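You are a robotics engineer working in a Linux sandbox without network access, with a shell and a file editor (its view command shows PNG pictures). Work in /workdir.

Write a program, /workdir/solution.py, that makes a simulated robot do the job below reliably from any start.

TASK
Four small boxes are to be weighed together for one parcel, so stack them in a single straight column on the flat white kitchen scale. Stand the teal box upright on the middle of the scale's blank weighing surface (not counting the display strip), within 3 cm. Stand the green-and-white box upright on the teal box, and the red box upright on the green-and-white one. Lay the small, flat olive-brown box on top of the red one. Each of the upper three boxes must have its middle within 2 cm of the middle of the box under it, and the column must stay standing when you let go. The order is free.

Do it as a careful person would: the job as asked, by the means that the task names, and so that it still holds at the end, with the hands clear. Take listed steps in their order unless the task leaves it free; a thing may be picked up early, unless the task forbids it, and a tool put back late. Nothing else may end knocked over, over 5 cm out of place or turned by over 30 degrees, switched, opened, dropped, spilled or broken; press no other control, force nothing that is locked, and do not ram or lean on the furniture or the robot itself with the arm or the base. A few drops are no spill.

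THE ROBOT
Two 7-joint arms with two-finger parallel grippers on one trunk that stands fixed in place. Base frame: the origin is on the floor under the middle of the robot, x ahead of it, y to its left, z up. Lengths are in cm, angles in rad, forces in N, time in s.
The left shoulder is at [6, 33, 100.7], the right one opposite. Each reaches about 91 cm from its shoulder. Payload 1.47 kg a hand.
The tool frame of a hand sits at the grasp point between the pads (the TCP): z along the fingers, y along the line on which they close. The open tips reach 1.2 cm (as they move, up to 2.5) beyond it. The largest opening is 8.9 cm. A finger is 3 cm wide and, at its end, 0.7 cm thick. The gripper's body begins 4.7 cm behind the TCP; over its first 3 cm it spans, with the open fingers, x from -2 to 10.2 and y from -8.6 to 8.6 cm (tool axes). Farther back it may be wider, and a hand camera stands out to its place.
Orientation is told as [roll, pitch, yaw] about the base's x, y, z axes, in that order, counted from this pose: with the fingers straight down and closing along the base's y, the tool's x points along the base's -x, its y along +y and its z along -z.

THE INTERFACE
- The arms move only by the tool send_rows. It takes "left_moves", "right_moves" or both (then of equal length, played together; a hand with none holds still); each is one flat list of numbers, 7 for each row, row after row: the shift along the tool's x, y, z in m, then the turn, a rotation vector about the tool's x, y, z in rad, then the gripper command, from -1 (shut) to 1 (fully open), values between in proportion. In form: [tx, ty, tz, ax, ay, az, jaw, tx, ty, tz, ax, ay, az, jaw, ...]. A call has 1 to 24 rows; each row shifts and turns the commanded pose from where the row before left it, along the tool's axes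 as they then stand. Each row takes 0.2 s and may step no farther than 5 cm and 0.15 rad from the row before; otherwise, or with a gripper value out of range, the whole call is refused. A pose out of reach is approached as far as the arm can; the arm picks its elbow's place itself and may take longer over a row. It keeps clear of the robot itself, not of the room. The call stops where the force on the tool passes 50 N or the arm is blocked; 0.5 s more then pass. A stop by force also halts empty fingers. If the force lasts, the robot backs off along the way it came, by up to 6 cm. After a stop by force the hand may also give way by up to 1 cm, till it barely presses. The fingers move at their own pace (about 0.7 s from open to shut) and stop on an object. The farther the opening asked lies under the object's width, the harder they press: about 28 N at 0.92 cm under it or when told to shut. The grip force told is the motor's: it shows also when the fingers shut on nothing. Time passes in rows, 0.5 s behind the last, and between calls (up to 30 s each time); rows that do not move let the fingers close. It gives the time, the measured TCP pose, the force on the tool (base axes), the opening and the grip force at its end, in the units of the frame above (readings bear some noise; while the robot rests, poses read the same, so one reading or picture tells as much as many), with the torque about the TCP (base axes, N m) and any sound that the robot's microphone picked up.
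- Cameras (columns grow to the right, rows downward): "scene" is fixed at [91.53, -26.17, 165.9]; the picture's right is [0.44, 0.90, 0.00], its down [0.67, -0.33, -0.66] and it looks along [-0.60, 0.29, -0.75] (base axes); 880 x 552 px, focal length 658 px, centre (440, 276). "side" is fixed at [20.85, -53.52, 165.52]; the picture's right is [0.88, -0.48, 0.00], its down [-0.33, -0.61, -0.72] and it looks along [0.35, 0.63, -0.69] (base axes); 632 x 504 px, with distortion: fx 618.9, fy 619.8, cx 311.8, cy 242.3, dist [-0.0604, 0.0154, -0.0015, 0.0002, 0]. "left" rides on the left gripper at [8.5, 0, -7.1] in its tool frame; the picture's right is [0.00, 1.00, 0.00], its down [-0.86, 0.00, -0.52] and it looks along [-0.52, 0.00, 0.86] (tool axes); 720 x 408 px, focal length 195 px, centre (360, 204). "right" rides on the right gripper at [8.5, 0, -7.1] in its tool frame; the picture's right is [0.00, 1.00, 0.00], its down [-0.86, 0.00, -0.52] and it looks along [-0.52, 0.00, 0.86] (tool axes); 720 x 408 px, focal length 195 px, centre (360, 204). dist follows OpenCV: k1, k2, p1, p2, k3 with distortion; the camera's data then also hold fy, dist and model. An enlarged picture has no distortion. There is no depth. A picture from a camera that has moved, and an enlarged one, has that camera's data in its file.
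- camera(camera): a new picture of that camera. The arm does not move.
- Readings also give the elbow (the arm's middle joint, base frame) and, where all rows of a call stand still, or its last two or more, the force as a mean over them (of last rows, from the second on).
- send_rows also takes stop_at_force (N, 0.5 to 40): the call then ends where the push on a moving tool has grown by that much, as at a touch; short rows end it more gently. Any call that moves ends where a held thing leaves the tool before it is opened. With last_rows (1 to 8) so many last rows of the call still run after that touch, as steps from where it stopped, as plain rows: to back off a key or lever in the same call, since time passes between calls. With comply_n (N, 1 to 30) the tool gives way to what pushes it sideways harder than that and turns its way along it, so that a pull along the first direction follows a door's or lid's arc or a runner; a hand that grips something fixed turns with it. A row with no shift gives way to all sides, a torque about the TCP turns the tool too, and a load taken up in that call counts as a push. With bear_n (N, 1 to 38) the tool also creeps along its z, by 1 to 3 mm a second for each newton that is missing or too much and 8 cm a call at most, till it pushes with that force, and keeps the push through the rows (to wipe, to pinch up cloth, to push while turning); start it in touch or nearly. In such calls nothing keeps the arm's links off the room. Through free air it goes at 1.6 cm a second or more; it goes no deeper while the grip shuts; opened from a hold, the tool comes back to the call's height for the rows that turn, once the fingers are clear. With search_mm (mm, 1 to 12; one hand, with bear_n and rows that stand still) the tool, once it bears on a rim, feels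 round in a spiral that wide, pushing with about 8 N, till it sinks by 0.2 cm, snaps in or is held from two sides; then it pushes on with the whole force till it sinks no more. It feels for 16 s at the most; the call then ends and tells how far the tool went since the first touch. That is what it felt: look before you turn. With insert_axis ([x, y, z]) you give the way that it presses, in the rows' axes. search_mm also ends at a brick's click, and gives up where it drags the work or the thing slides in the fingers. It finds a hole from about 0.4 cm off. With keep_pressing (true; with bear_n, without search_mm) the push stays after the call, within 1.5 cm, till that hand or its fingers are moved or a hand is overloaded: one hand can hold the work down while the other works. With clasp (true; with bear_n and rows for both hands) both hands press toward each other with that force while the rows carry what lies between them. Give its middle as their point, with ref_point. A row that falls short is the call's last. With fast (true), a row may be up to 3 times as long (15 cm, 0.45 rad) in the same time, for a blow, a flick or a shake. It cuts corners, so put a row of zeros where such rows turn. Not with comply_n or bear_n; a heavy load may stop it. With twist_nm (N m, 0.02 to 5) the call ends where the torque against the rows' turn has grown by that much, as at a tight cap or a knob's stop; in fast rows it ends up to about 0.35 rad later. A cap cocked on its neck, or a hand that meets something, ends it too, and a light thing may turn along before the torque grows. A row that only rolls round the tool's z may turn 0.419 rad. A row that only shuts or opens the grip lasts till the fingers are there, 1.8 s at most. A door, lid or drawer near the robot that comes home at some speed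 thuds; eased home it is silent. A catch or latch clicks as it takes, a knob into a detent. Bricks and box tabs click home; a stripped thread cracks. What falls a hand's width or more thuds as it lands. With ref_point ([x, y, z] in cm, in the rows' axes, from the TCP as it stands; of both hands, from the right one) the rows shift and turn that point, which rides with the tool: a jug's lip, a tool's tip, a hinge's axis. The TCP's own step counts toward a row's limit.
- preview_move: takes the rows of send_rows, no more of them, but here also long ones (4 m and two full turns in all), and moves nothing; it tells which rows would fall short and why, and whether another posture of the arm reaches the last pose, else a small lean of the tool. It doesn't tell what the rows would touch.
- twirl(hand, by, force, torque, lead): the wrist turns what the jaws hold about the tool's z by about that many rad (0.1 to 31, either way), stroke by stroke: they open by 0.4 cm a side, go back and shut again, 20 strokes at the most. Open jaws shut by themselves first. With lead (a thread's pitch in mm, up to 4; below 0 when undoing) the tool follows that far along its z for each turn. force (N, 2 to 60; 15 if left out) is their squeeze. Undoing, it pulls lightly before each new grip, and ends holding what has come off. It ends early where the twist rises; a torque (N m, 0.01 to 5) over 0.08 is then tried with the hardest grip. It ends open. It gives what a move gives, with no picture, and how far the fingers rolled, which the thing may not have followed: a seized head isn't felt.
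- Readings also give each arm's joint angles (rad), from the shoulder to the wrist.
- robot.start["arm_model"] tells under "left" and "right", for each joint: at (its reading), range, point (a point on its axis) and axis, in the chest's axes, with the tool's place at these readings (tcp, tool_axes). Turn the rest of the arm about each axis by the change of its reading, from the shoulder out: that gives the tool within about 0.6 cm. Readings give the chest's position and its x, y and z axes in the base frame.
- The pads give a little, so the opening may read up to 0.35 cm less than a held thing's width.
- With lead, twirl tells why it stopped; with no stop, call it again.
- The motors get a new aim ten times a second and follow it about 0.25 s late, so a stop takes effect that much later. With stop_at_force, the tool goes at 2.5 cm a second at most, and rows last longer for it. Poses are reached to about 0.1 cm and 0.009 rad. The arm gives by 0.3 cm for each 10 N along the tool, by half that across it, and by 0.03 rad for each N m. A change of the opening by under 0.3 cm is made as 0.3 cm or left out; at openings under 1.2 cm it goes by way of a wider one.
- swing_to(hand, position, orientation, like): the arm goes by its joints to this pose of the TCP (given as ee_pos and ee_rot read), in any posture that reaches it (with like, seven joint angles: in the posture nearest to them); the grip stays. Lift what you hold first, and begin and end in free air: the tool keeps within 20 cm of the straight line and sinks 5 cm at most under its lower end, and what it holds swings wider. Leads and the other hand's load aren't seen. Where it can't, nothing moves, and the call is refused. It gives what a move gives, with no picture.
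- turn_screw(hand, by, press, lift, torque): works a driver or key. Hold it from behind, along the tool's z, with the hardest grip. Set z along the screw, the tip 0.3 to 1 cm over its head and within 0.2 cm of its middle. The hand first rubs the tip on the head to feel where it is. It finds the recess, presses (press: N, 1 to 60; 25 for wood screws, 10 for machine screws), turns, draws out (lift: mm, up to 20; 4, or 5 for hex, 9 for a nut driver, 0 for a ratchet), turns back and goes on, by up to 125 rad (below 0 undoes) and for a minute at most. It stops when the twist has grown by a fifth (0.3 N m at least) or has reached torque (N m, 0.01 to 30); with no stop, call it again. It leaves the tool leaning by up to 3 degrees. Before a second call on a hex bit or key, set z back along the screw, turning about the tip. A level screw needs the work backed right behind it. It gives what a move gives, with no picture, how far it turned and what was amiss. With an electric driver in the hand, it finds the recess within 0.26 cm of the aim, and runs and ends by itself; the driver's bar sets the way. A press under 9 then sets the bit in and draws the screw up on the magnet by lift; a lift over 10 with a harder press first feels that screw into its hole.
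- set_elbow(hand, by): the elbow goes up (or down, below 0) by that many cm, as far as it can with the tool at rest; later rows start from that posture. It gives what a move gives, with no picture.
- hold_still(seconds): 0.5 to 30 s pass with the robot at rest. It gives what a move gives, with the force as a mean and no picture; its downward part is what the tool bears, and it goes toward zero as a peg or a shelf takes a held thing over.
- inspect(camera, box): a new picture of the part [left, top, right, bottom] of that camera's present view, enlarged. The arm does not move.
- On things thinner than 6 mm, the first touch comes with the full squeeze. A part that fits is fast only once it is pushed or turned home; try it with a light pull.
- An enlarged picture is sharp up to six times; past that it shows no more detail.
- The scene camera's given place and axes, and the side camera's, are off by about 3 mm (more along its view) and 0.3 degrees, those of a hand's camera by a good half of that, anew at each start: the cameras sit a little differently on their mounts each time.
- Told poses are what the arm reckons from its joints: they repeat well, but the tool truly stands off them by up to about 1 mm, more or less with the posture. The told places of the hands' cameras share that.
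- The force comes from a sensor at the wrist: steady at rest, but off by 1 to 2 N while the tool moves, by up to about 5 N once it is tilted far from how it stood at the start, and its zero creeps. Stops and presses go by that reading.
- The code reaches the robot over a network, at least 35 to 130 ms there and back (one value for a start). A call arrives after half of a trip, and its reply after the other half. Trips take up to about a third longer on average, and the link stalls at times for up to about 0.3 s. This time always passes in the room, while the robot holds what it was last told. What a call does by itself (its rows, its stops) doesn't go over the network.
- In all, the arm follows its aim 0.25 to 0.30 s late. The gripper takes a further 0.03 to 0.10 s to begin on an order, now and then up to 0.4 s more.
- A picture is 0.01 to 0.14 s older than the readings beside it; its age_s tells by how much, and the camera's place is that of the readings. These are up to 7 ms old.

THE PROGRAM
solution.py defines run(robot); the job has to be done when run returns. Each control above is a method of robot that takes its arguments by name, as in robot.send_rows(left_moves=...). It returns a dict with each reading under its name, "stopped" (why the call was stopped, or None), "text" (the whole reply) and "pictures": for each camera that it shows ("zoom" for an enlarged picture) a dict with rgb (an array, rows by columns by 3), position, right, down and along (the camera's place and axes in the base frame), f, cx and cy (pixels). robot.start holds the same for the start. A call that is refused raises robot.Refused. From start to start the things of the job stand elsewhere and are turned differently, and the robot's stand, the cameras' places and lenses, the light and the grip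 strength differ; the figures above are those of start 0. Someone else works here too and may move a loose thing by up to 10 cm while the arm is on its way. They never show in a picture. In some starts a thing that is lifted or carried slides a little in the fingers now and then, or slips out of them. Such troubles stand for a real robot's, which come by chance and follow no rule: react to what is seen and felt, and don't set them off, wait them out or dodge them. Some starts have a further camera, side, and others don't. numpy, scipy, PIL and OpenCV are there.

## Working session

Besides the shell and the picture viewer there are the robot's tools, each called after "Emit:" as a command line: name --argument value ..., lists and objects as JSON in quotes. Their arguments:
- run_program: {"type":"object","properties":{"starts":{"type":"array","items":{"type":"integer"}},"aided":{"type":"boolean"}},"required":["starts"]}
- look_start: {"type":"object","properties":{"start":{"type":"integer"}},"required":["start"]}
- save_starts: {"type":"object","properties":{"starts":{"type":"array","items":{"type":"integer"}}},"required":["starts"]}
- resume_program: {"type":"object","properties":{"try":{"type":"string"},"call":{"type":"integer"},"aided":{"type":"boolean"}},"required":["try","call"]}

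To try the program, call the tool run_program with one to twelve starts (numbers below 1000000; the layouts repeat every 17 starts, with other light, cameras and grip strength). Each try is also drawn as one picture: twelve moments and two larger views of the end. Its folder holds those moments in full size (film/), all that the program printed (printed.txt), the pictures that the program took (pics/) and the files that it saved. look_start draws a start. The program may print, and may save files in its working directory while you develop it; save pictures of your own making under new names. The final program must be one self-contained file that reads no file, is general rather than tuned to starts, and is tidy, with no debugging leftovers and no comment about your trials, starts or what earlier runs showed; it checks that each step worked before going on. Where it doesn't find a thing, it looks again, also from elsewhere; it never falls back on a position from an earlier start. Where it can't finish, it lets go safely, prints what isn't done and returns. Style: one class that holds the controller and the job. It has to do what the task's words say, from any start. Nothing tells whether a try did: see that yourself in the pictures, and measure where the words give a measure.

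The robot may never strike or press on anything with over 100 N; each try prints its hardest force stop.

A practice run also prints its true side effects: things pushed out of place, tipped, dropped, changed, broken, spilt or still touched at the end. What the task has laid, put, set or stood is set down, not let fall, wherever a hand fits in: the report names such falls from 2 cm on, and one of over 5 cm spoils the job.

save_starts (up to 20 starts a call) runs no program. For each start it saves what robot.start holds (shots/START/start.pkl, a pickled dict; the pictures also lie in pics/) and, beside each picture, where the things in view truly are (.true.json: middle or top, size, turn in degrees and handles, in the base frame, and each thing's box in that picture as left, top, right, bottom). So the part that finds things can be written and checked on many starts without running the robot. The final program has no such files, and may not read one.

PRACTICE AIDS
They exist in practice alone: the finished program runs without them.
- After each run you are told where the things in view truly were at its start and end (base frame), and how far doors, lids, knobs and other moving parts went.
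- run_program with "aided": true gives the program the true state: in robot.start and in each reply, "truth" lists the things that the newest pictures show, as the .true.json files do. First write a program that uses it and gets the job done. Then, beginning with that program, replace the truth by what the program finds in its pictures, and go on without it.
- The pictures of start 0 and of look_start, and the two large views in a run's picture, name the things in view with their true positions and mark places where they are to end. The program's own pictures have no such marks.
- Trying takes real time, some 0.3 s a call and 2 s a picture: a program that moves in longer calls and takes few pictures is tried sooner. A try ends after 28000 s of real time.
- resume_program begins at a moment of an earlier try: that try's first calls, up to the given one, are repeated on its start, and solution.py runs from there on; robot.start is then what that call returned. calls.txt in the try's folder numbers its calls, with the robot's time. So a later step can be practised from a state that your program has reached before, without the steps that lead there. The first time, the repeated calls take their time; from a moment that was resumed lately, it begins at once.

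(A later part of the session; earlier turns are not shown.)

```bash
cd /workdir; sed -n 420,860p dev/src.py
```

```text
        return found

    def read_print(self, name, views, pose):
        """Of the poses in which a box fills about the same room, the one that its print speaks for."""
        points, faces = surface(name, 0.25)
        misfit, poses = [], []
        for quarters in range(0, 4, 1 if SIZE[name][0] == SIZE[name][2] else 2):
            poses.append(pose @ make_pose(turn(Y, quarters * np.pi / 2), 0))
            spots, error, area = apply(poses[-1], points), 0.0, 1e-9
            for view in views:
                colour = self.sample(view, view.masks[name], spots, outside=-9)
                weight = self.solid_angles(apply(np.linalg.inv(poses[-1]), view.origin), points, faces) * view.f ** 2
                weight *= (colour >= 0) * self.match(name, view, np.array([pose]))[0] ** 2
                error, area = error + weight @ (1 - colour - ink(name, points, faces)) ** 2, area + weight.sum()
            misfit.append(error / area - 0.005 * poses[-1][2, 2])
        return poses[int(np.argmin(misfit))]

    def has_moved(self, name, views, kept, found):
        """Whether a view shows a box clearly elsewhere, by more than its camera may be off."""
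        for view, gain in zip(views, found.matches - kept.matches):
            shift = self.gaps(name, kept.pose, view, unit(apply(found.pose, corners(name)) - view.origin)).max()
            if gain > 0.12 and shift > 0.35 + 0.013 * np.linalg.norm(view.origin - kept.pose[:3, 3]):
                return found.total > 1.2 * kept.total and found.best > 0.33
        return False

    def update_box(self, name, views):
        """Look for a box afresh, and take over its new pose if it has been moved."""
        found = self.search(name, views)
        kept = self.judge(name, views, self.boxes[name]) if name in self.boxes else None
        if found and (self.has_moved(name, views, kept, found) if kept else found.best > 0.45):
            self.boxes[name] = found.pose
            self.unseen.discard(name)
            if kept or found.pose[2, 2] < 0.9:
                self.unsettled.add(name)
        elif kept and kept.best > 0.15:
            self.unseen.discard(name)
        else:
            self.unseen.add(name)

    # ------------------------------------------------------------------ finding the scale

    @staticmethod
    def relief(grey):
        """Local contrast of a top view, evened out so that faint edges count like strong ones."""
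        shade = np.log(np.maximum(grey, 0.05))
        return np.tanh((cv2.GaussianBlur(shade, (0, 0), 0.7) - cv2.GaussianBlur(shade, (0, 0), 2.0)) / 0.03)

    def scale_template(self, yaw, cell):
        gx, gy = np.meshgrid(*[np.arange(-48, 49) * cell] * 2, indexing="ij")
        x, y = gx * np.cos(yaw) + gy * np.sin(yaw), gy * np.cos(yaw) - gx * np.sin(yaw)
        dx = np.maximum(x - SCALE.front, SCALE.back - x) + SCALE.corner
        dy = np.abs(y) - SCALE.half_width + SCALE.corner
        grey = np.where(np.hypot(np.maximum(dx, 0), np.maximum(dy, 0)) < SCALE.corner, 1.0, 0.85)
        x0, y0, x1, y1 = SCALE.display
        grey[(x > x0) & (x < x1) & (y > y0) & (y < y1)] = 0.7
        grey[np.hypot(x - SCALE.button[0], y - SCALE.button[1]) < SCALE.button[2]] = 0.3
        strip = (x > x0 - 1) & (x < x1 + 0.5) & (np.abs(y) < SCALE.half_width - 1)
        template = self.relief(grey) * np.where(strip, 2, 1)
        return (template / np.abs(template).sum()).astype(np.float32)

    @staticmethod
    def plane(height, cell):
        xs, ys = (np.arange(low, high, cell) for low, high in WORKSPACE.T[:2])
        return np.stack(np.meshgrid(xs, ys, [height], indexing="ij"), -1)[:, :, 0]

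    def update_scale(self, views):
        """Match the scale's outline, display and button in top views of the counter."""
        cell = 1 / 3
        grid = self.plane(self.counter + SCALE.height, cell)
        reliefs = []
        for view in views:
            _, s, v = cv2.split(self.sample(view, view.hsv, grid))
            usable = cv2.erode(((v > 0) & (s < 0.3)).astype(np.uint8), np.ones((3, 3)))
            reliefs.append(cv2.copyMakeBorder(self.relief(v) * usable, *[48] * 4, cv2.BORDER_CONSTANT))

        def best(yaws):
            options = []
            for yaw in yaws:
                response = cv2.matchTemplate(sum(reliefs), self.scale_template(yaw, cell), cv2.TM_CCORR)
                options.append((response.max(), yaw, np.unravel_index(response.argmax(), response.shape)))
            return max(options)

        yaw = best(np.radians(np.arange(0, 360, 5)))[1]
        _, yaw, (i, j) = best(yaw + np.radians(np.arange(-3, 4)))
        template = self.scale_template(yaw, cell)
        support = [(relief[i:i + 97, j:j + 97] * template).sum() for relief in reliefs]
        if max(support) > 0.33:
            self.scale = make_pose(turn(Z, yaw), grid[i, j])

    def map_clutter(self, views):
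        """Note how far each place on the counter lies from the nearest thing that is not a box."""
        grid = self.plane(self.counter, 0.5)
        odd = seen = 0
        for view in views:
            _, s, v = cv2.split(self.sample(view, view.hsv, grid))
            marks = (s > 0.16) | (v < 0.55) | (v < 0.8 * cv2.blur(v, (5, 5)))
            valid = v > 0
            for name, pose in self.boxes.items():
                rays = unit(grid - view.origin).reshape(-1, 3)
                valid &= self.gaps(name, pose, view, rays).reshape(v.shape) > 1.0
            odd = odd + (cv2.dilate((marks & valid).astype(np.uint8), np.ones((3, 3))) & valid)
            seen = seen + valid
        self.clearing = 0.5 * cv2.distanceTransform((odd <= 0.6 * seen).astype(np.uint8), cv2.DIST_L2, 3)

    def clutter_distance(self, points):
        cells = np.round((points[:, :2] - WORKSPACE[0, :2]) / 0.5).astype(int)
        return self.clearing[tuple(np.clip(cells, 0, np.array(self.clearing.shape) - 1).T)]

    # ------------------------------------------------------------------ keeping track

    def look(self, hands, around=None):
        """Take new pictures and bring the boxes and the scale up to date."""
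        views = [self.photograph(camera, around) for camera in list(hands) + self.fixed_cameras]
        self.take_in(views)
        return views

    def take_in(self, views):
        if not self.counter_weight:
            self.find_counter(views)
        if self.counter_weight:
            self.update_scale(views)
            for name in ORDER:
                if not self.load or name != self.load.name:
                    self.update_box(name, views)

    def find_counter(self, views):
        found = {name: self.search(name, views, RESTS[:1]) for name in ORDER}
        feet = [f.pose[2, 3] - SIZE[name][2] / 2 for name, f in found.items() if f and f.best > 0.45]
        if len(feet) >= 2:
            self.counter, self.counter_weight = float(np.median(feet)), 0.7

    def refine(self, name, views):
        """Fit a box anew in a close view; if it is level, it also tells the counter's height."""
        found = self.fit(name, views, self.boxes[name], LEVEL)
        rise = found.pose[2, 3] - self.grounded(name, found.pose)[2, 3]
        if abs(rise) < 1.3 and not differ(found.pose, levelled(found.pose), 1.0, 0.01):
            self.counter_weight += 1
            shift = rise / self.counter_weight * Z
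            self.counter += shift[2]
            self.scale = shifted(self.scale, shift)
            self.boxes = {other: shifted(pose, shift) for other, pose in self.boxes.items()}
            found = self.settle(name, views, found.pose)
        self.boxes[name] = found.pose

    def close_view(self, place, earlier=()):
        """A hand camera's view of a place, from another side than the earlier ones; None if none is in reach."""
        options = []
        for hand, heading, lean, distance in itertools.product(HANDS, np.arange(8) * np.pi / 4, (0, 0.5), (22, 32)):
            outward = unit((place - self.arms[hand].shoulder) * [1, 1, 0])
            rotation = turn(np.cross(outward, Z), lean) @ turn(Z, heading) @ CAMERA_AHEAD
            tool = self.above(hand, make_pose(rotation, place - rotation @ (CAMERA + distance * SIGHT)), FULL_OPENING)
            sight = apply(tool, CAMERA) - place
            if all(unit(sight) @ unit(view.origin - place) < 0.8 for view in earlier if view.camera in HANDS):
                options.append((self.strain(hand, tool[None])[0] + lean + np.linalg.norm(sight) / 20, hand, tool))
        for cost, hand, tool in sorted(options, key=lambda option: option[0])[:6]:
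            if np.isfinite(cost):
                self.park(self.other(hand))
                self.set_jaws(hand, FULL_OPENING)
                if self.travel(hand, tool):
                    return self.photograph(hand)
        return None

    def examine(self, place):
        """Look at a place from near and from several sides, and settle how the boxes there lie."""
        self.park(*HANDS)
        views = [self.photograph(camera, place) for camera in self.fixed_cameras]
        for _ in range(2):
            views += filter(None, [self.close_view(place, views)])
        for name in ORDER:
            if name in self.unsettled and np.linalg.norm(self.boxes[name][:3, 3] - place) < 10:
                found = self.search_fallen(name, views)
                if not found or found.best < 0.33:
                    self.unseen.add(name)
                    continue
                self.boxes[name] = found.pose
                self.unseen.discard(name)
                if np.linalg.norm(found.pose[:3, 3] - place) < 10:
                    self.unsettled.discard(name)

    def missing(self, needed):
        return [name for name in needed if name in self.unseen] + ["scale"] * (self.scale is None)

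    def survey(self, needed):
        """Make sure of the scale and the needed boxes, looking from other places if need be."""
        if not self.missing(needed):
            return
        print("Looking from elsewhere for:", ", ".join(self.missing(needed)))
        self.park(*HANDS)
        views = self.look([])
        for place in lattice((48, 64), (-16, 8, 30), [self.counter]):
            if self.missing(needed):
                views = views[:len(self.fixed_cameras) + 1] + list(filter(None, [self.close_view(place)]))
                self.take_in(views)
        if self.missing(needed):
            raise RuntimeError("not found: " + ", ".join(self.missing(needed)))

    def take_stock(self):
        """Settle how all that may have fallen lies, and make sure of the box that is next."""
        for _ in range(2):
            for name in ORDER:
                if name in self.unsettled:
                    self.examine(self.boxes[name][:3, 3])
            self.survey(ORDER[self.levels_built():][:1])

    def resting_on(self, name):
        """The other boxes that lie on this one."""
        return self.in_the_way(name, self.boxes[name], 0.0, above_only=True)

    def in_the_way(self, name, pose, margin, above_only=False):
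        """The boxes, other than the named one, that take up the room at or over a pose of it."""
        found = []
        for other, where in self.boxes.items():
            floor = pose[2, 3] + 1 if above_only else pose[2, 3] - half_height(name, pose)
            if other == name or (self.load and other == self.load.name) or where[2, 3] < floor:
                continue
            points = apply(where, lattice(*[np.linspace(-0.45, 0.45, 5)] * 3) * SIZE[other])
            points[:, 2] = pose[2, 3]
            if block_distance(points, pose, SIZE[name] / 2).min() < margin:
                found.append(other)
        return found

    def place_in_column(self, name, yaw=None):
        """The pose that a box is to have, going by the scale or the box under it."""
        level = ORDER.index(name)
        if level == 0:
            return make_pose(turn(Z, self.column_yaw if yaw is None else yaw),
                             self.scale[:3, 3] + SIZE[name][2] / 2 * Z)
        below = ORDER[level - 1]
        return shifted(levelled(self.boxes[below]), (SIZE[below][2] + SIZE[name][2]) / 2 * Z)

    def levels_built(self):
        """How many boxes, from the scale up, stand as they should."""
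        for level, name in enumerate(ORDER):
            if (self.scale is None or name not in self.boxes or name in self.dropped
                    or (self.load and self.load.name == name)):
                return level
            seat = np.linalg.inv(self.place_in_column(name, 0.0)) @ self.boxes[name]
            x, y, z = np.abs(seat[:3, 3])
            in_line = np.hypot(x, y) < 2.0 if level == 0 else x < 1.4 and y < 0.9 and abs(seat[0, 1]) < 0.25
            if not (in_line and z < 1.2 and seat[2, 2] > 0.98):
                return level
        return len(ORDER)

    # ------------------------------------------------------------------ reach and room

    def measure_arm(self, hand):
        start = self.robot.start
        model = start["arm_model"][hand]
        points, axis = np.array(model["point"]), np.array(model["tool_axes"])[2]
        back = np.array(model["tcp"]) - points[5]
        return Record(shoulder=start["chest position"] + points[1] @ np.array(start["chest axes"]),
                      upper=np.linalg.norm(points[3] - points[1]), fore=np.linalg.norm(points[4] - points[3]),
                      depth=back @ axis, offset=np.linalg.norm(np.cross(back, axis)))

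    def posture(self, hand, tools):
        """The wrist and the elbow for each tool pose, the arm's stretch and the last joint's angle."""
        arm, fingers = self.arms[hand], tools[:, :3, 2]
        flange = tools[:, :3, 3] - arm.depth * fingers
        inward = unit(np.cross(fingers, np.cross(arm.shoulder - flange, fingers)))
        wrist = flange + arm.offset * inward
        length = np.linalg.norm(wrist - arm.shoulder, axis=1, keepdims=True)
        line = unit(wrist - arm.shoulder)
        along = np.minimum((length ** 2 + arm.upper ** 2 - arm.fore ** 2) / (2 * length), arm.upper)
        elbow = (arm.shoulder + line * along
                 + unit(Z - line * line[:, 2:]) * np.sqrt(np.maximum(arm.upper ** 2 - along ** 2, 0)))
        return Record(flange=flange, wrist=wrist, elbow=elbow, stretch=length[:, 0] / (arm.upper + arm.fore),
                      roll=np.arccos(np.clip(-(inward * tools[:, :3, 0]).sum(1), -1, 1)))

    def strain(self, hand, tools):
        """What each tool pose costs the arm; infinite if out of reach or among the utensils."""
        arm = self.posture(hand, tools)
        joints = np.stack([arm.flange, arm.wrist, (arm.wrist + arm.elbow) / 2 + 4 * Z], 1)
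        headroom = np.linalg.norm(np.maximum(RACK - joints, 0), axis=2).min(1) - 5.5
        cost = 12 * np.maximum(arm.stretch - 0.9, 0) + 6 * np.maximum(0.5 - arm.stretch, 0) + (arm.roll / 3) ** 4
        possible = (arm.stretch < 0.985) & (arm.stretch > 0.33) & (arm.roll < 2.75) & (headroom > 0)
        return np.where(possible, cost, np.inf)

    @staticmethod
    def finger_reach(opening):
        return np.interp(opening, [3.0, 4.9, 6.5, 8.9], [2.5, 2.3, 1.95, 1.2])

    def hand_spheres(self, opening):
        """Balls (x, y, z, radius) in the tool's axes that fill out the hand, the fingertips first."""
        tip, pad, knuckle = self.finger_reach(opening), opening / 2, 4.6 + 0.36 * opening
        half = [(x, pad + 0.4, tip - 0.4, 0.45) for x in (-1.2, 1.2)]
        half += [(x, pad + 0.75, tip - back, 0.75) for x in (-0.9, 0.9) for back in (1.7, 3.2)]
        half += [(0, pad + 0.9, tip - 4.5, 1.1), (0, (pad + 0.9 + knuckle) / 2, tip - 6, 1.1),
                 (0, knuckle, tip - 7.5, 1.1), (0, 3, -6.9, 2.3), (0, 2, -10.5, 3.3), (0, 1.3, -14, 4)]
        middle = [(0, 0, -6.9, 2.3), (-4.3, 0, -10, 2.4), (9.2, 0, -8.3, 2), (6, 0, -10.5, 1),
                  (0, 0, -18, 4.2), (0, 0, -23, 5.5)]
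        return np.array([(x, side * y, z, r) for x, y, z, r in half for side in (-1, 1)] + middle)

    def outline(self, hand, tools, opening):
        """Centres (one set for each tool pose) and radii of balls round the hand and the forearm."""
        spheres = self.hand_spheres(opening)
        centres = spheres[:, :3] @ tools[:, :3, :3].transpose(0, 2, 1) + tools[:, None, :3, 3]
        arm = self.posture(hand, tools)
        forearm = np.stack([arm.wrist + share * (arm.elbow - arm.wrist) for share in (0, 0.2, 0.4, 0.6)], 1)
        return np.concatenate([centres, forearm], 1), np.r_[spheres[:, 3], [6.5] * 4]

    def blocks(self, without=None, boxes=None):
        """The known things on the counter, each as a cuboid's pose and half size."""
        held = self.load.name if self.load else None
        found = [(pose, SIZE[name] / 2) for name, pose in (self.boxes if boxes is None else boxes).items()
                 if name not in (without, held)]
        if self.scale is not None:
            middle = apply(self.scale, [(SCALE.front + SCALE.back) / 2, 0, -SCALE.height / 2])
            found.append((make_pose(self.scale[:3, :3], middle),
                          np.array([(SCALE.front - SCALE.back) / 2, SCALE.half_width, SCALE.height / 2])))
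        return found

    @staticmethod
    def room(centres, radii, blocks):
        """For each set of balls, its least distance from the cuboids."""
        gaps = [(block_distance(centres, pose, half) - radii).min(-1) for pose, half in blocks]
        return np.min(gaps + [np.full(centres.shape[:-2], np.inf)], axis=0)

    def travel_heights(self, hand, tools, opening, load, blocks):
        """For each tool pose, the least height at which hand and load are free to move about.

        The load has to clear the boxes even if it slides down to the fingertips."""
        centres, radii = self.outline(hand, tools, opening)
        lowest = (centres[..., 2] - radii).min(1)
        if load:
            points = apply(np.linalg.inv(load.pose), lattice(*[(-0.5, 0, 0.5)] * 3) * SIZE[load.name])
            points = points @ tools[:, :3, :3].transpose(0, 2, 1) + tools[:, None, :3, 3]
            lowest = np.minimum(lowest, points[..., 2].min(1))
            centres = np.concatenate([centres, points - max(load.depth - TRAVEL_MARGIN, 0) * Z], 1)
            radii = np.r_[radii, np.zeros(points.shape[1])]
        floor = self.counter + CLUTTER_HEIGHT - lowest
        rises = floor[:, None] + np.arange(0, 36, 0.5)
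        raised = centres[:, None] + rises[..., None, None] * Z
        blocked = self.room(raised, radii, blocks) < TRAVEL_MARGIN
        steps = np.where(blocked.any(1), blocked.shape[1] - blocked[:, ::-1].argmax(1), 0)
        return tools[:, 2, 3] + floor + 0.5 * steps

    def above(self, hand, tool, opening=None, load=None, blocks=None):
        """The lowest pose at or straight over this one from which the hand may travel."""
        height = self.travel_heights(hand, tool[None], opening or self.opening[hand], load,
                                     self.blocks() if blocks is None else blocks)[0]
        return shifted(tool, max(height - tool[2, 3], 0) * Z)

    def route(self, hand, start, end, opening, load):
        """A way between two poses: an arc about the shoulder that rises over what is in the way."""
        shoulder = self.arms[hand].shoulder

        def polar(pose):
            x, y = pose[:2, 3] - shoulder[:2]
            heading, roll, lean = Rotation.from_matrix(pose[:3, :3] @ CAMERA_AHEAD).as_euler("ZXY")
            return np.array([np.arctan2(y, x), np.hypot(x, y), wrap(heading - np.arctan2(y, x)), roll, lean])

        first, last = polar(start), polar(end)
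        extent = np.abs(last - first) @ [max(first[1], last[1]), 1, 10, 10, 10]
        shares = np.linspace(0, 1, int(extent / 2) + 2)
        options = []
        for pull, slope in itertools.product((0, 8, 16, 24) if extent > 12 else (0,), (0.8, 4.0)):
            bearing, radius, heading, roll, lean = (first + shares[:, None] * (last - first)).T
            radius = np.maximum(radius - pull * np.sin(np.pi * shares), np.minimum(radius, 30))
            tools = np.tile(np.eye(4), (len(shares), 1, 1))
            tools[:, :3, :3] = (Rotation.from_euler("ZXY", np.c_[heading + bearing, roll, lean]).as_matrix()
                                @ CAMERA_AHEAD)
            tools[:, :3, 3] = shoulder + radius[:, None] * np.c_[np.cos(bearing), np.sin(bearing), 0 * bearing]
            heights = self.travel_heights(hand, tools, opening, load, self.blocks())
            heights = np.max([heights, np.r_[heights[1:], 0], np.r_[0, heights[:-1]]], axis=0)
            heights[[0, -1]] = np.maximum(heights[[0, -1]], [start[2, 3], end[2, 3]])
            apart = np.abs(shares[:, None] - shares) * extent
            tools[:, 2, 3] = (heights - slope * apart).max(1)
            path = np.concatenate([start[None], tools, end[None]])
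            awkward = np.isinf(self.strain(hand, tools)).sum()
            length = np.linalg.norm(np.diff(path[:, :3, 3], axis=0), axis=1).sum()
            options.append((100 * awkward + length + (pull if load else 0), list(path[1:])))
        return [path for _, path in sorted(options, key=lambda option: option[0])]

    # ------------------------------------------------------------------ moving

    @staticmethod
    def other(hand):
        return HANDS[1 - HANDS.index(hand)]

    def tcp(self, hand):
        rotation = Rotation.from_euler("xyz", self.readings[hand + "_ee_rot"]).as_matrix()
        return make_pose(rotation @ TOOL_AT_ZERO, self.readings[hand + "_ee_pos"])

    def rows(self, hand, poses):
        rows, jaw = [], float(np.clip(2 * self.opening[hand] / FULL_OPENING - 1, -1, 1))
        for before, after in zip([self.aim[hand]] + poses, poses):
            step = np.linalg.inv(before) @ after
            rows += [*step[:3, 3] / 100, *Rotation.from_matrix(step[:3, :3]).as_rotvec(), jaw]
        return {hand + "_moves": [float(value) for value in rows]}

    @staticmethod
    def paced(path, step, ease):
        """Poses along a path, a row apart, that start and end gently if asked to."""
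        twists = np.array([twist_between(a, b) for a, b in zip(path, path[1:])])
        lengths = np.maximum(np.linalg.norm(twists[:, :3], axis=1) / step,
                             np.linalg.norm(twists[:, 3:], axis=1) / 0.14) + 1e-9
        marks = np.r_[0, np.cumsum(lengths)]
        count = int(np.ceil(marks[-1] + 1.9 * ease))
        speeds = np.minimum(np.minimum(np.arange(1, count + 1), np.arange(count, 0, -1)), 3 if ease else 1)
        poses = []
        for mark in np.cumsum(speeds) / speeds.sum() * marks[-1]:
            k = min(np.searchsorted(marks, mark) - 1, len(lengths) - 1)
            poses.append(nudged(path[k], twists[k] * (mark - marks[k]) / lengths[k]))
        return poses

    def follow(self, hand, path, step, force=None):
        """Move through the poses; False if a touch, a slip or anything else ends it early."""
        poses = self.paced([self.aim[hand]] + path, step, ease=force is None)
        guard = {} if force is None else {"stop_at_force": force}
        for k in range(0, len(poses), 24):
            self.readings = self.robot.send_rows(**self.rows(hand, poses[k:k + 24]), **guard)
            self.aim[hand] = poses[k:k + 24][-1]
            if self.readings["stopped"] or differ(self.aim[hand], self.tcp(hand), 0.6, 0.06):
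                self.aim[hand] = self.tcp(hand)
                return False
        return True

    def reachable(self, hand, path):
        """Ask the robot whether it could follow a path to its end."""
        try:
            return "short" not in self.robot.preview_move(**self.rows(hand, thinned(path, 24)))["text"]
        except self.robot.Refused:
            return False

    def travel(self, hand, end):
        load = self.load if self.load and self.load.hand == hand else None
        for path in self.route(hand, self.aim[hand], end, self.opening[hand], load)[:4]:
            if self.reachable(hand, path):
                return self.follow(hand, path, 2.0 if load else 4.5)
        return False

    def set_jaws(self, hand, opening):
        if abs(opening - self.opening[hand]) > 0.01:
            self.opening[hand] = opening
            self.readings = self.robot.send_rows(**self.rows(hand, [self.aim[hand]]))

    def park(self, *hands):
        """Take each of the hands out to its own side, clear of the counter and of the other arm."""
        for hand in hands:
            shoulder = self.arms[hand].shoulder
            side = np.sign(shoulder[1])
```

```bash
cd /workdir; sed -n 860,1300p dev/src.py; cat dev/shim.py; cat dev/mk.sh
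```

```text
            side = np.sign(shoulder[1])
            place = shoulder + [22, side * 23, 7]
            if np.linalg.norm(self.aim[hand][:2, 3] - place[:2]) > 6:
                self.travel(hand, make_pose(turn(Z, -side * 1.4) @ CAMERA_AHEAD, place))

    # ------------------------------------------------------------------ planning

    def grips(self, name, pose, tipping):
        """The ways to close on two opposite walls of a box, each with the tool's pose in the box's axes."""
        half, up = SIZE[name] / 2, up_axis(pose)
        for k, sign, lean in itertools.product(range(3), (1, -1), np.radians(TIPPING_LEANS if tipping else PLAIN_LEANS)):
            width, y = SIZE[name][k], sign * np.eye(3)[k]
            if up[k] or width > WIDEST_GRIP:
                continue
            z = turn(y, lean) @ -up
            x = np.cross(y, z)
            tip = turn(y, -np.sign(lean) * np.pi / 2 * tipping)
            back = np.abs(z) @ half - PALM + (2.2 - 1.2 * min(abs(lean) / 0.6, 1))
            # The fingertips stay off the ground, also when the box has been tipped.
            for ground in (up @ tip, up):
                lowest = self.finger_reach(width) * -(z @ ground) + 1.6 * abs(x @ ground)
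                back = max(back, (lowest + 0.6 - np.abs(ground) @ half) / -(z @ ground))
            for extra in (0, 1.2):
                depth = np.abs(up) @ half + (back + extra) * (z @ up) + lowest
                if not extra or depth > 3:
                    yield Record(name=name, pose=make_pose(np.c_[x, y, z], -(back + extra) * z), width=width,
                                 depth=depth, tip=make_pose(tip, 0),
                                 cost=(lean / 0.6) ** 2 * (1 if lean > 0 else 2) + 2 * (width > 5) + extra)

    @staticmethod
    def entry(pose, grip):
        """The tool's pose from which the fingers go down along the walls of a box."""
        return shifted(pose @ grip.pose, (grip.depth + 0.5) * pose[:3, :3] @ up_axis(pose))

    def visit(self, hand, pose, grip, boxes):
        """The cost of taking or leaving a box at a pose, and the opening to do it with."""
        tool, entry = pose @ grip.pose, self.entry(pose, grip)
        descent = np.array([tool, shifted(tool, (entry - tool)[:3, 3] / 2), entry])
        if np.isinf(self.strain(hand, descent[:2])).any():
            return np.inf, None
        blocks = self.blocks(grip.name, boxes)
        foot = pose[2, 3] - half_height(grip.name, pose)
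        beside = [(at, half) for at, half in blocks if at[2, 3] + np.abs(at[2, :3]) @ half > foot + 0.5]
        options = []
        for spare in (2.6, 1.4):
            opening = min(grip.width + spare, FULL_OPENING)
            centres, radii = self.outline(hand, descent, opening)
            room, heights = self.room(centres, radii, beside).min(), centres[0, :, 2] - radii
            if room > 0.1 and heights.min() > foot + 0.2:
                low = centres[0][heights < self.counter + 5]
                clutter = (self.clutter_distance(low) < 0.5).sum() / 4 if len(low) else 0
                options.append((2 * max(1.2 - room, 0) + clutter + 0.6 * (spare < 2), opening))
        if not options:
            return np.inf, None
        cost, opening = min(options)
        hovers = [self.above(hand, entry, opening, None, blocks + [(pose, SIZE[grip.name] / 2)]),
                  self.above(hand, tool, grip.width, grip, blocks)]
        return cost + self.strain(hand, np.array([tool] + hovers)).max(), opening

    def pickups(self, name, boxes, tipping=False):
        """The ways to take a box from where it is; when tipping, those that bring it nearer to upright."""
        pose, found = boxes[name], []
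        for hand, grip in itertools.product(HANDS, self.grips(name, pose, tipping)):
            if tipping and self.tips_needed(name, pose @ grip.tip) >= self.tips_needed(name, pose):
                continue
            cost, opening = self.visit(hand, pose, grip, boxes)
            cost += 3 * sum(hand == tried and not differ(tool, pose @ grip.pose, 2.5, 0.3)
                            for tried, tool in self.setbacks)
            if np.isfinite(cost):
                found.append(Record(hand=hand, name=name, grip=grip, opening=opening, cost=cost + grip.cost))
        return sorted(found, key=lambda pickup: pickup.cost)

    def transfers(self, pickups, goals, boxes, stacking):
        """Each pickup joined with each of the poses (with their costs) that it can bring the box to."""
        found = []
        for pickup in pickups:
            for goal, extra in goals:
                cost, opening = self.visit(pickup.hand, goal, pickup.grip, boxes)
                if np.isfinite(cost):
                    found.append(Record(**{**vars(pickup), "cost": pickup.cost + cost + extra},
                                        goal=goal, release=opening, stacking=stacking))
        return sorted(found, key=lambda move: move.cost)

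    def stacking_moves(self, name, boxes, goal, pickups=None):
        if self.tips_needed(name, boxes[name]):
            return []
        if pickups is None:
            pickups = self.pickups(name, boxes)
        return self.transfers(pickups, [(goal, 0), (goal @ make_pose(turn(Z, np.pi), 0), 0)], boxes, True)

    def choose_column_yaw(self):
        """Turn the column so that all the boxes can be brought to it with the least strain."""
        yaws = np.arctan2(self.scale[1, 0], self.scale[0, 0]) + np.radians(np.arange(0, 180, 15))
        costs = np.where(np.arange(len(yaws)) % 6, 0.5, 0.0)
        for level, name in enumerate(ORDER):
            waiting = {other: self.boxes[other] for other in ORDER[level:]}
            pickups = self.pickups(name, waiting)
            for k, yaw in enumerate(yaws):
                column, top = {}, self.scale[:3, 3]
                for other in ORDER[:level + 1]:
                    column[other] = make_pose(turn(Z, yaw), top + SIZE[other][2] / 2 * Z)
                    top = top + SIZE[other][2] * Z
                moves = self.stacking_moves(name, {**column, **waiting}, column[name], pickups)
                costs[k] += min([move.cost for move in moves] + [10])
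        self.column_yaw = yaws[costs.argmin()]

    @staticmethod
    def tips_needed(name, pose):
        """How many quarter turns in the fingers it takes to get a box upright."""
        up = up_axis(pose)
        if up[2]:
            return 0 if up[2] > 0 else 2
        return 1 if up[0] or SIZE[name][0] <= WIDEST_GRIP else 2

    def free_spots(self, name):
        """Bare places on the counter, with their costs: the nearer to both arms, the better."""
        hull = cv2.convexHull(np.array(self.footholds, np.float32))
        points = self.plane(self.counter + 0.5, 2.0).reshape(-1, 3)
        inside = np.array([cv2.pointPolygonTest(hull, (x, y), True) for x, y, _ in points.tolist()])
        room = np.minimum(self.clutter_distance(points), self.room(points[:, None], 0, self.blocks(name)))
        reach = np.max([np.linalg.norm(points[:, :2] - arm.shoulder[:2], axis=1) for arm in self.arms.values()], 0)
        costs = (0.4 * np.maximum(10 - room, 0) + 0.15 * np.maximum(reach - 58, 0) + 0.2 * np.maximum(-inside, 0)
                 + 0.02 * np.linalg.norm(points[:, :2] - self.boxes[name][:2, 3], axis=1))
        costs[(room < 5.5) | (inside < -8)] = np.inf
        spots = []
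        while len(spots) < 4 and np.isfinite(costs.min()):
            spots.append((points[costs.argmin(), :2], costs.min()))
            costs[np.linalg.norm(points[:, :2] - spots[-1][0], axis=1) < 5] = np.inf
        return spots

    def counter_poses(self, name, rotation, spots):
        poses = []
        for (spot, cost), yaw in itertools.product(spots, np.radians(np.arange(0, 360, 30))):
            pose = make_pose(turn(Z, yaw) @ rotation, [*spot, 0])
            poses.append((shifted(pose, (self.counter + half_height(name, pose)) * Z), cost + 0.1 * abs(wrap(yaw))))
        return poses

    def counter_moves(self, name, tipping):
        """Moves that put a box on a free spot, either as it is or a quarter turn nearer to upright."""
        spots, level, moves = self.free_spots(name), levelled(self.boxes[name]), []
        for pickup in self.pickups(name, self.boxes, tipping):
            if len(moves) < 30:
                goals = self.counter_poses(name, (level @ pickup.grip.tip)[:3, :3], spots)
                moves += self.transfers([pickup], goals, self.boxes, False)[:10]
        return sorted(moves, key=lambda move: move.cost + self.onward_cost(move))

    def onward_cost(self, move):
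        """What it will cost to go on with a box from where a move leaves it."""
        boxes = {**self.boxes, move.name: move.goal}
        ways = self.pickups(move.name, boxes, self.tips_needed(move.name, move.goal) > 0)
        if move.name == ORDER[self.levels_built()] and not self.tips_needed(move.name, move.goal):
            ways = self.stacking_moves(move.name, boxes, self.place_in_column(move.name), ways)
        return min([way.cost for way in ways] + [20])

    def next_moves(self):
        """Lists of what may be done next: stacking, else clearing the way or standing a box up."""
        built = ORDER[:self.levels_built()]
        due = ORDER[len(built)]

        def apart(name, pose):
            return np.linalg.norm(self.boxes[name][:2, 3] - pose[:2, 3])

        strays = [name for name in ORDER[len(built) + 1:] if apart(name, self.scale) < WORKING_ROOM]
        wanted = max(strays or [due], key=lambda name: self.boxes[name][2, 3])
        while self.resting_on(wanted):
            wanted = self.resting_on(wanted)[0]
        if wanted == due:
            yield self.stacking_moves(due, self.boxes, self.place_in_column(due))
        movable = list(ORDER[len(built):]) + list(built[-1:]) * bool(apart(wanted, self.scale) < WORKING_ROOM)
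        for name in sorted(movable, key=lambda name: (name in built, apart(name, self.boxes[wanted]))):
            if apart(name, self.boxes[wanted]) < 18 and not self.resting_on(name):
                if self.tips_needed(name, self.boxes[name]):
                    yield self.counter_moves(name, True)
                yield self.counter_moves(name, False)

    def rehearse(self, move):
        """Whether the robot itself finds every part of a move in reach."""
        hand, grip, blocks = move.hand, move.grip, self.blocks(move.name)
        take, leave = self.boxes[move.name] @ grip.pose, move.goal @ grip.pose
        hover = self.above(hand, self.entry(self.boxes[move.name], grip), move.opening)
        lifted, arrived = (self.above(hand, tool, grip.width, grip, blocks) for tool in (take, leave))
        clear = self.above(hand, leave, move.release, None, blocks + [(move.goal, SIZE[move.name] / 2)])
        there = self.route(hand, self.aim[hand], hover, move.opening, None)[0]
        across = self.route(hand, lifted, arrived, grip.width, None)[0]
        return self.reachable(hand, thinned(there, 9) + [take, lifted] + thinned(across, 9) + [leave, clear])

    def choose_move(self):
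        if self.levels_built() == 0:
            self.choose_column_yaw()
        for moves in self.next_moves():
            for move in moves[:12]:
                self.park(self.other(move.hand))
                if self.rehearse(move):
                    return move
        raise RuntimeError(f"no way found to bring the {ORDER[self.levels_built()]} box to its place")

    # ------------------------------------------------------------------ taking and setting down

    def holding(self):
        hand = self.load.hand
        return (self.readings[hand + "_gripper_width"] > self.opening[hand] + 0.15
                and self.readings[hand + "_grasp_force"] > 2.0)

    def withdraw(self, hand):
        self.follow(hand, [self.above(hand, self.aim[hand], load=self.load)], 1.5)

    def approach(self, move):
        """Go over the box and make sure of it from near."""
        hand, name, planned, built = move.hand, move.name, self.boxes[move.name], self.levels_built()
        self.set_jaws(hand, move.opening)
        if not self.travel(hand, self.above(hand, self.entry(planned, move.grip))):
            return False
        views = self.look([hand])
        if name in self.unseen or self.levels_built() != built or differ(planned, self.boxes[name], 1.8, 0.25):
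            print(f"The {name} box or the column is not as it was last seen; planning again.")
            return False
        self.refine(name, views)
        return np.isfinite(self.visit(hand, self.boxes[name], move.grip, self.boxes)[0])

    def grasp(self, move):
        """Bring the fingers down round the box and close them on it; what went wrong, if anything."""
        hand, name, grip = move.hand, move.name, move.grip
        tool, entry = self.boxes[name] @ grip.pose, self.entry(self.boxes[name], grip)
        self.follow(hand, [self.above(hand, entry)], 2.0)
        if not self.follow(hand, [entry, tool], 0.4, force=4.0) and differ(self.aim[hand], tool, 0.7, 0.1):
            return "the fingers met something on the way down"
        found = self.fit(name, [self.photograph(hand)], self.boxes[name], ON_LEVEL)
        if found.best < 0.25 or differ(found.pose, self.boxes[name], 1.5, 0.3):
            return "it is not between the fingers"
        self.set_jaws(hand, grip.width - SQUEEZE)
        held = self.squared(np.linalg.inv(self.tcp(hand)) @ self.boxes[name])
        self.load = Record(**{**vars(grip), "pose": np.linalg.inv(held)}, hand=hand)
        if not self.holding() or self.readings[hand + "_gripper_width"] > grip.width + 0.4:
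            self.load = None
            self.set_jaws(hand, move.opening)
            return "the grip did not take"
        return None

    def take(self, move):
        hand, name = move.hand, move.name
        self.setbacks.append((hand, self.boxes[name] @ move.grip.pose))
        if not self.approach(move):
            return False
        trouble = self.grasp(move)
        if trouble:
            print(f"Leaving the {name} box for another look: {trouble}.")
            self.follow(hand, [self.entry(self.boxes[name], move.grip)], 1.0)
            self.withdraw(hand)
            self.unsettled.add(name)
            return False
        self.setbacks = []
        return True

    @staticmethod
    def squared(pose):
        """A box's pose in the tool's axes once the pads have centred it and turned it square."""
        across = pose[:3, np.abs(pose[1, :3]).argmax()]
        across = across * np.sign(across[1])
        return nudged(pose, np.r_[0, -pose[1, 3], 0, unit(np.cross(across, Y)) * np.arccos(min(across[1], 1))])

    def destination(self, move):
        """Where the held box is to go, by what was last seen."""
        if not move.stacking:
            return move.goal
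        goal = self.place_in_column(move.name)
        return goal if goal[:3, 0] @ move.goal[:3, 0] > 0 else goal @ make_pose(turn(Z, np.pi), 0)

    def touch_down(self, tool):
        """Lower the held box till it bears. If it has slid, that is early: then feel a second time."""
        hand, expected = self.load.hand, tool[2, 3]
        self.follow(hand, [self.above(hand, tool, load=self.load)], 1.0)
        if self.holding() and self.aim[hand][2, 3] > expected + self.load.depth + 1:
            self.follow(hand, [shifted(tool, self.load.depth * Z)], 0.5, force=4.0)
        for _ in range(4):
            if not self.holding() or self.follow(hand, [shifted(tool, -2 * Z)], 0.15, force=2.5):
                return False
            height = self.aim[hand][2, 3]
            if height < tool[2, 3] + 0.6 or abs(height - expected) < 0.3:
                return self.holding() and height < tool[2, 3] + self.load.depth + 0.5
            expected = height
        return False

    def deliver(self, move):
        """Carry the held box to its place and set it down. False if it is still held or lost."""
        hand, name = move.hand, move.name
        self.withdraw(hand)
        for _ in range(4):
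            goal = self.destination(move)
            if not self.holding():
                return False
            if not self.travel(hand, self.above(hand, goal @ self.load.pose, load=self.load)):
                continue
            self.look([hand])
            under = ORDER[:ORDER.index(name)] if move.stacking else ()
            if (self.levels_built() < len(under) or self.unsettled & set(under)
                    or self.in_the_way(name, self.destination(move), 1.0)):
                print(f"The place for the {name} box is not as it was last seen.")
                return False
            if differ(self.destination(move), goal, 1.5, 0.2):
                continue
            if self.touch_down(self.destination(move) @ self.load.pose):
                self.release(move.release)
                return True
            if self.holding():
                print(f"The {name} box did not come to rest where it should; lifting it again.")
                self.withdraw(hand)
        return False

    def let_go(self):
        """Note that the held box is out of the fingers, on whatever lay under it."""
        hand, name = self.load.hand, self.load.name
        self.boxes[name] = self.grounded(name, levelled(self.tcp(hand) @ np.linalg.inv(self.load.pose)))
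        self.load = None

    def release(self, opening):
        hand, name = self.load.hand, self.load.name
        self.let_go()
        self.dropped.discard(name)
        self.unsettled.discard(name)
        self.set_jaws(hand, opening)
        self.withdraw(hand)

    def put_aside(self):
        """Set the held box down where it came from or on a free spot of the counter."""
        load = self.load
        home = self.boxes[load.name]
        goals = self.counter_poses(load.name, (levelled(home) @ load.tip)[:3, :3], self.free_spots(load.name))
        if home[2, 2] > 0.999 and home[2, 3] - SIZE[load.name][2] / 2 < self.counter + 1:
            goals.append((home, 0))
        pickup = Record(hand=load.hand, name=load.name, grip=load, cost=0)
        for move in self.transfers([pickup], goals, self.boxes, False)[:3]:
            if self.deliver(move) or not self.holding():
                return
        if self.follow(load.hand, [shifted(self.aim[load.hand], -35 * Z)], 0.3, force=3.0):
            raise RuntimeError(f"found nothing to set the {load.name} box down on")
        self.release(min(load.width + 2, FULL_OPENING))
        self.unsettled.add(load.name)

    def recover(self):
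        """After a slip: get the hand clear, and doubt every box that the fall may have touched."""
        hand, name = self.load.hand, self.load.name
        print(f"The {name} box has slipped out of the fingers.")
        self.let_go()
        self.dropped.add(name)
        self.unsettled |= {other for other, pose in self.boxes.items()
                           if np.linalg.norm(pose[:2, 3] - self.boxes[name][:2, 3]) < WORKING_ROOM}
        self.follow(hand, [self.above(hand, shifted(self.aim[hand], 2 * Z))], 1.5)

    # ------------------------------------------------------------------ the job

    def get_bearings(self):
        views = [self.digest(*shown) for shown in self.robot.start["pictures"].items()]
        self.take_in(views)
        self.survey(ORDER)
        self.map_clutter(views)
        self.footholds = [pose[:2, 3] for pose in self.boxes.values()]
        self.footholds += list(apply(self.scale, lattice([-7, 10], [-7, 7], [0]))[:, :2])

    def column_stands(self):
        """With the hands clear, see whether all four boxes are where they should be."""
        self.park(*HANDS)
        self.look([], self.boxes["green"][:3, 3])
        self.survey(ORDER)
        self.take_stock()
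        self.park(*HANDS)
        return self.levels_built() == len(ORDER)

    def build(self):
        self.get_bearings()
        for _ in range(MOST_MOVES):
            self.take_stock()
            if self.levels_built() == len(ORDER) and self.column_stands():
                return
            move = self.choose_move()
            if self.take(move) and not self.deliver(move):
                if self.holding():
                    self.put_aside()
                if self.load:
                    self.recover()
            self.look([move.hand])
        raise RuntimeError("too many attempts")

    def run(self):
        try:
            self.build()
            print("Done: the four boxes stand in one column on the scale.")
        except (RuntimeError, self.robot.Refused) as trouble:
            print("Cannot finish:", trouble)
            print("Not in place:", ", ".join(ORDER[self.levels_built():]) or "none, but not confirmed")
            if self.load and self.holding():
                self.put_aside()
            self.park(*HANDS)


def run(robot):
    Stacker(robot).run()


# ---------------------------------------------------------------- development shim
import pickle as _pickle, time as _time, traceback as _tb, builtins as _b
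np.set_printoptions(precision=2, suppress=True, linewidth=200)
_LOG = []
def _log(*a):
    _LOG.append(" ".join(str(x) for x in a))
def print(*a):
    _log("PRINT", *a); _b.print(*a)

class _Proxy:
    def __init__(self, robot):
        self._r = robot; self.start = robot.start; self.Refused = robot.Refused; self.n = 0
        self.truth = robot.start.get("truth"); self.replies = []; self.clock = 0
    def __getattr__(self, name):
        fn = getattr(self._r, name)
        def call(**k):
            self.n += 1
            try:
                r = fn(**k)
            except self.Refused as e:
                _log(self.n, name, "REFUSED", e); raise
            if r.get("truth"): self.truth = r["truth"]
            self.clock = r.get("clock", self.clock)
            if name == "preview_move":
                _log(self.n, name, r["text"][:260].replace("\n", " "))
            elif name in ("camera", "inspect"):
                _log(self.n, name, k, "t=%s" % r.get("clock"))
                self.replies.append((self.n, name, k, r))
            else:
                hs = [h for h in HANDS if h + "_moves" in k or k.get("hand") == h] or HANDS
                for h in hs:
                    _log(self.n, name, h, len(k.get(h + "_moves", [])) // 7, {a: b for a, b in k.items() if not a.endswith("_moves")},
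                         "t=%s" % r.get("clock"), *[np.array(r[h + x]) for x in ("_ee_pos", "_ee_rot", "_contact_force", "_gripper_width", "_grasp_force")],
                         "STOP " + str(r["stopped"]) if r["stopped"] else "", r.get("sound", ""))
                    if r["stopped"] or "sound" in r["text"] or "heard" in r["text"]: _log("    TEXT", r["text"][:400].replace("\n", " | "))
            return r
        return call

def _show(p):
    return "%s up%s yaw%.0f" % (p[:3, 3], p[2, :3], np.degrees(np.arctan2(p[1, 0], p[0, 0])))

_KEY = {'teal': 'jar', 'green': 'jelly', 'red': 'jelly', 'olive': 'tooth'}
class _Dev(Stacker):
    def _state(self, tag):
        _log("  %s counter %.2f" % (tag, self.counter), "scale", None if self.scale is None else self.scale[:2, 3], "unseen", self.unseen or "", "unsettled", self.unsettled or "", "built", self.levels_built())
        for n, p in self.boxes.items():
            if self.load and self.load.name == n: continue
            c = [x for x in self.robot.truth or [] if x["name"].startswith(_KEY[n])]
            x = min(c, key=lambda x: np.linalg.norm(x["centre"] - p[:3, 3])) if c else None
            line = "     %s %s" % (n, _show(p))
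            if x: 
                e = np.linalg.norm(p[:3, 3] - x["centre"]); tilt = np.degrees(np.arccos(np.clip(p[2, 2], -1, 1)))
                if e > 0.7 or abs(tilt - x["tilt"]) > 7: line += "  WRONG true %s yaw %s tilt %s" % (x["centre"], x["yaw"], x["tilt"])
            if line != self.__dict__.setdefault("_last", {}).get(n): _log(line)
            self._last[n] = line
    def take_in(self, views):
        before = dict(self.boxes)
        super().take_in(views)
        for n in before:
            if before[n] is not self.boxes[n]: _log("  MOVED", n)
        self._state("SEEN")
    def examine(self, place):
        _log("  EXAMINE", place)
        super().examine(place)
        self._state("EXAMINED")
    def choose_move(self):
        t = _time.process_time()
        m = super().choose_move()
        tool = self.boxes[m.name] @ m.grip.pose
        _log("  MOVE", m.name, m.hand, "lean %.0f w %.1f d %.1f open %.1f rel %.1f cost %.1f" % (np.degrees(np.arctan2(tool[2, 0], -tool[2, 2])), m.grip.width, m.grip.depth, m.opening, m.release, m.cost), "stack" if m.stacking else "counter", _show(m.goal), "cpu %.1f" % (_time.process_time() - t))
        return m
    def photograph(self, camera, around=None):
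        v = super().photograph(camera, around)
        self.robot.replies[-1] += (dict(load=self.load and dict(vars(self.load)), boxes=dict(self.boxes), scale=self.scale, counter=self.counter, opening=dict(self.opening), readings={k: x for k, x in self.readings.items() if k not in ("pictures", "arm_model")}),)
        return v

def run(robot):
    proxy = _Proxy(robot)
    try:
        _Dev(proxy).run()
    except Exception:
        _log(_tb.format_exc()); _b.print(_tb.format_exc()[-900:])
    _b.print("clock", proxy.clock, "calls", proxy.n)
    open("trace.txt", "w").write("\n".join(_LOG) + "\n")
    _pickle.dump((proxy.start, proxy.replies), open("replies.pkl", "wb"))
#!/bin/sh
cd /workdir
if [ "$1" = clean ]; then cp dev/src.py solution.py; else cat dev/src.py dev/shim.py > solution.py; fi
python3 -m py_compile solution.py && echo built
```

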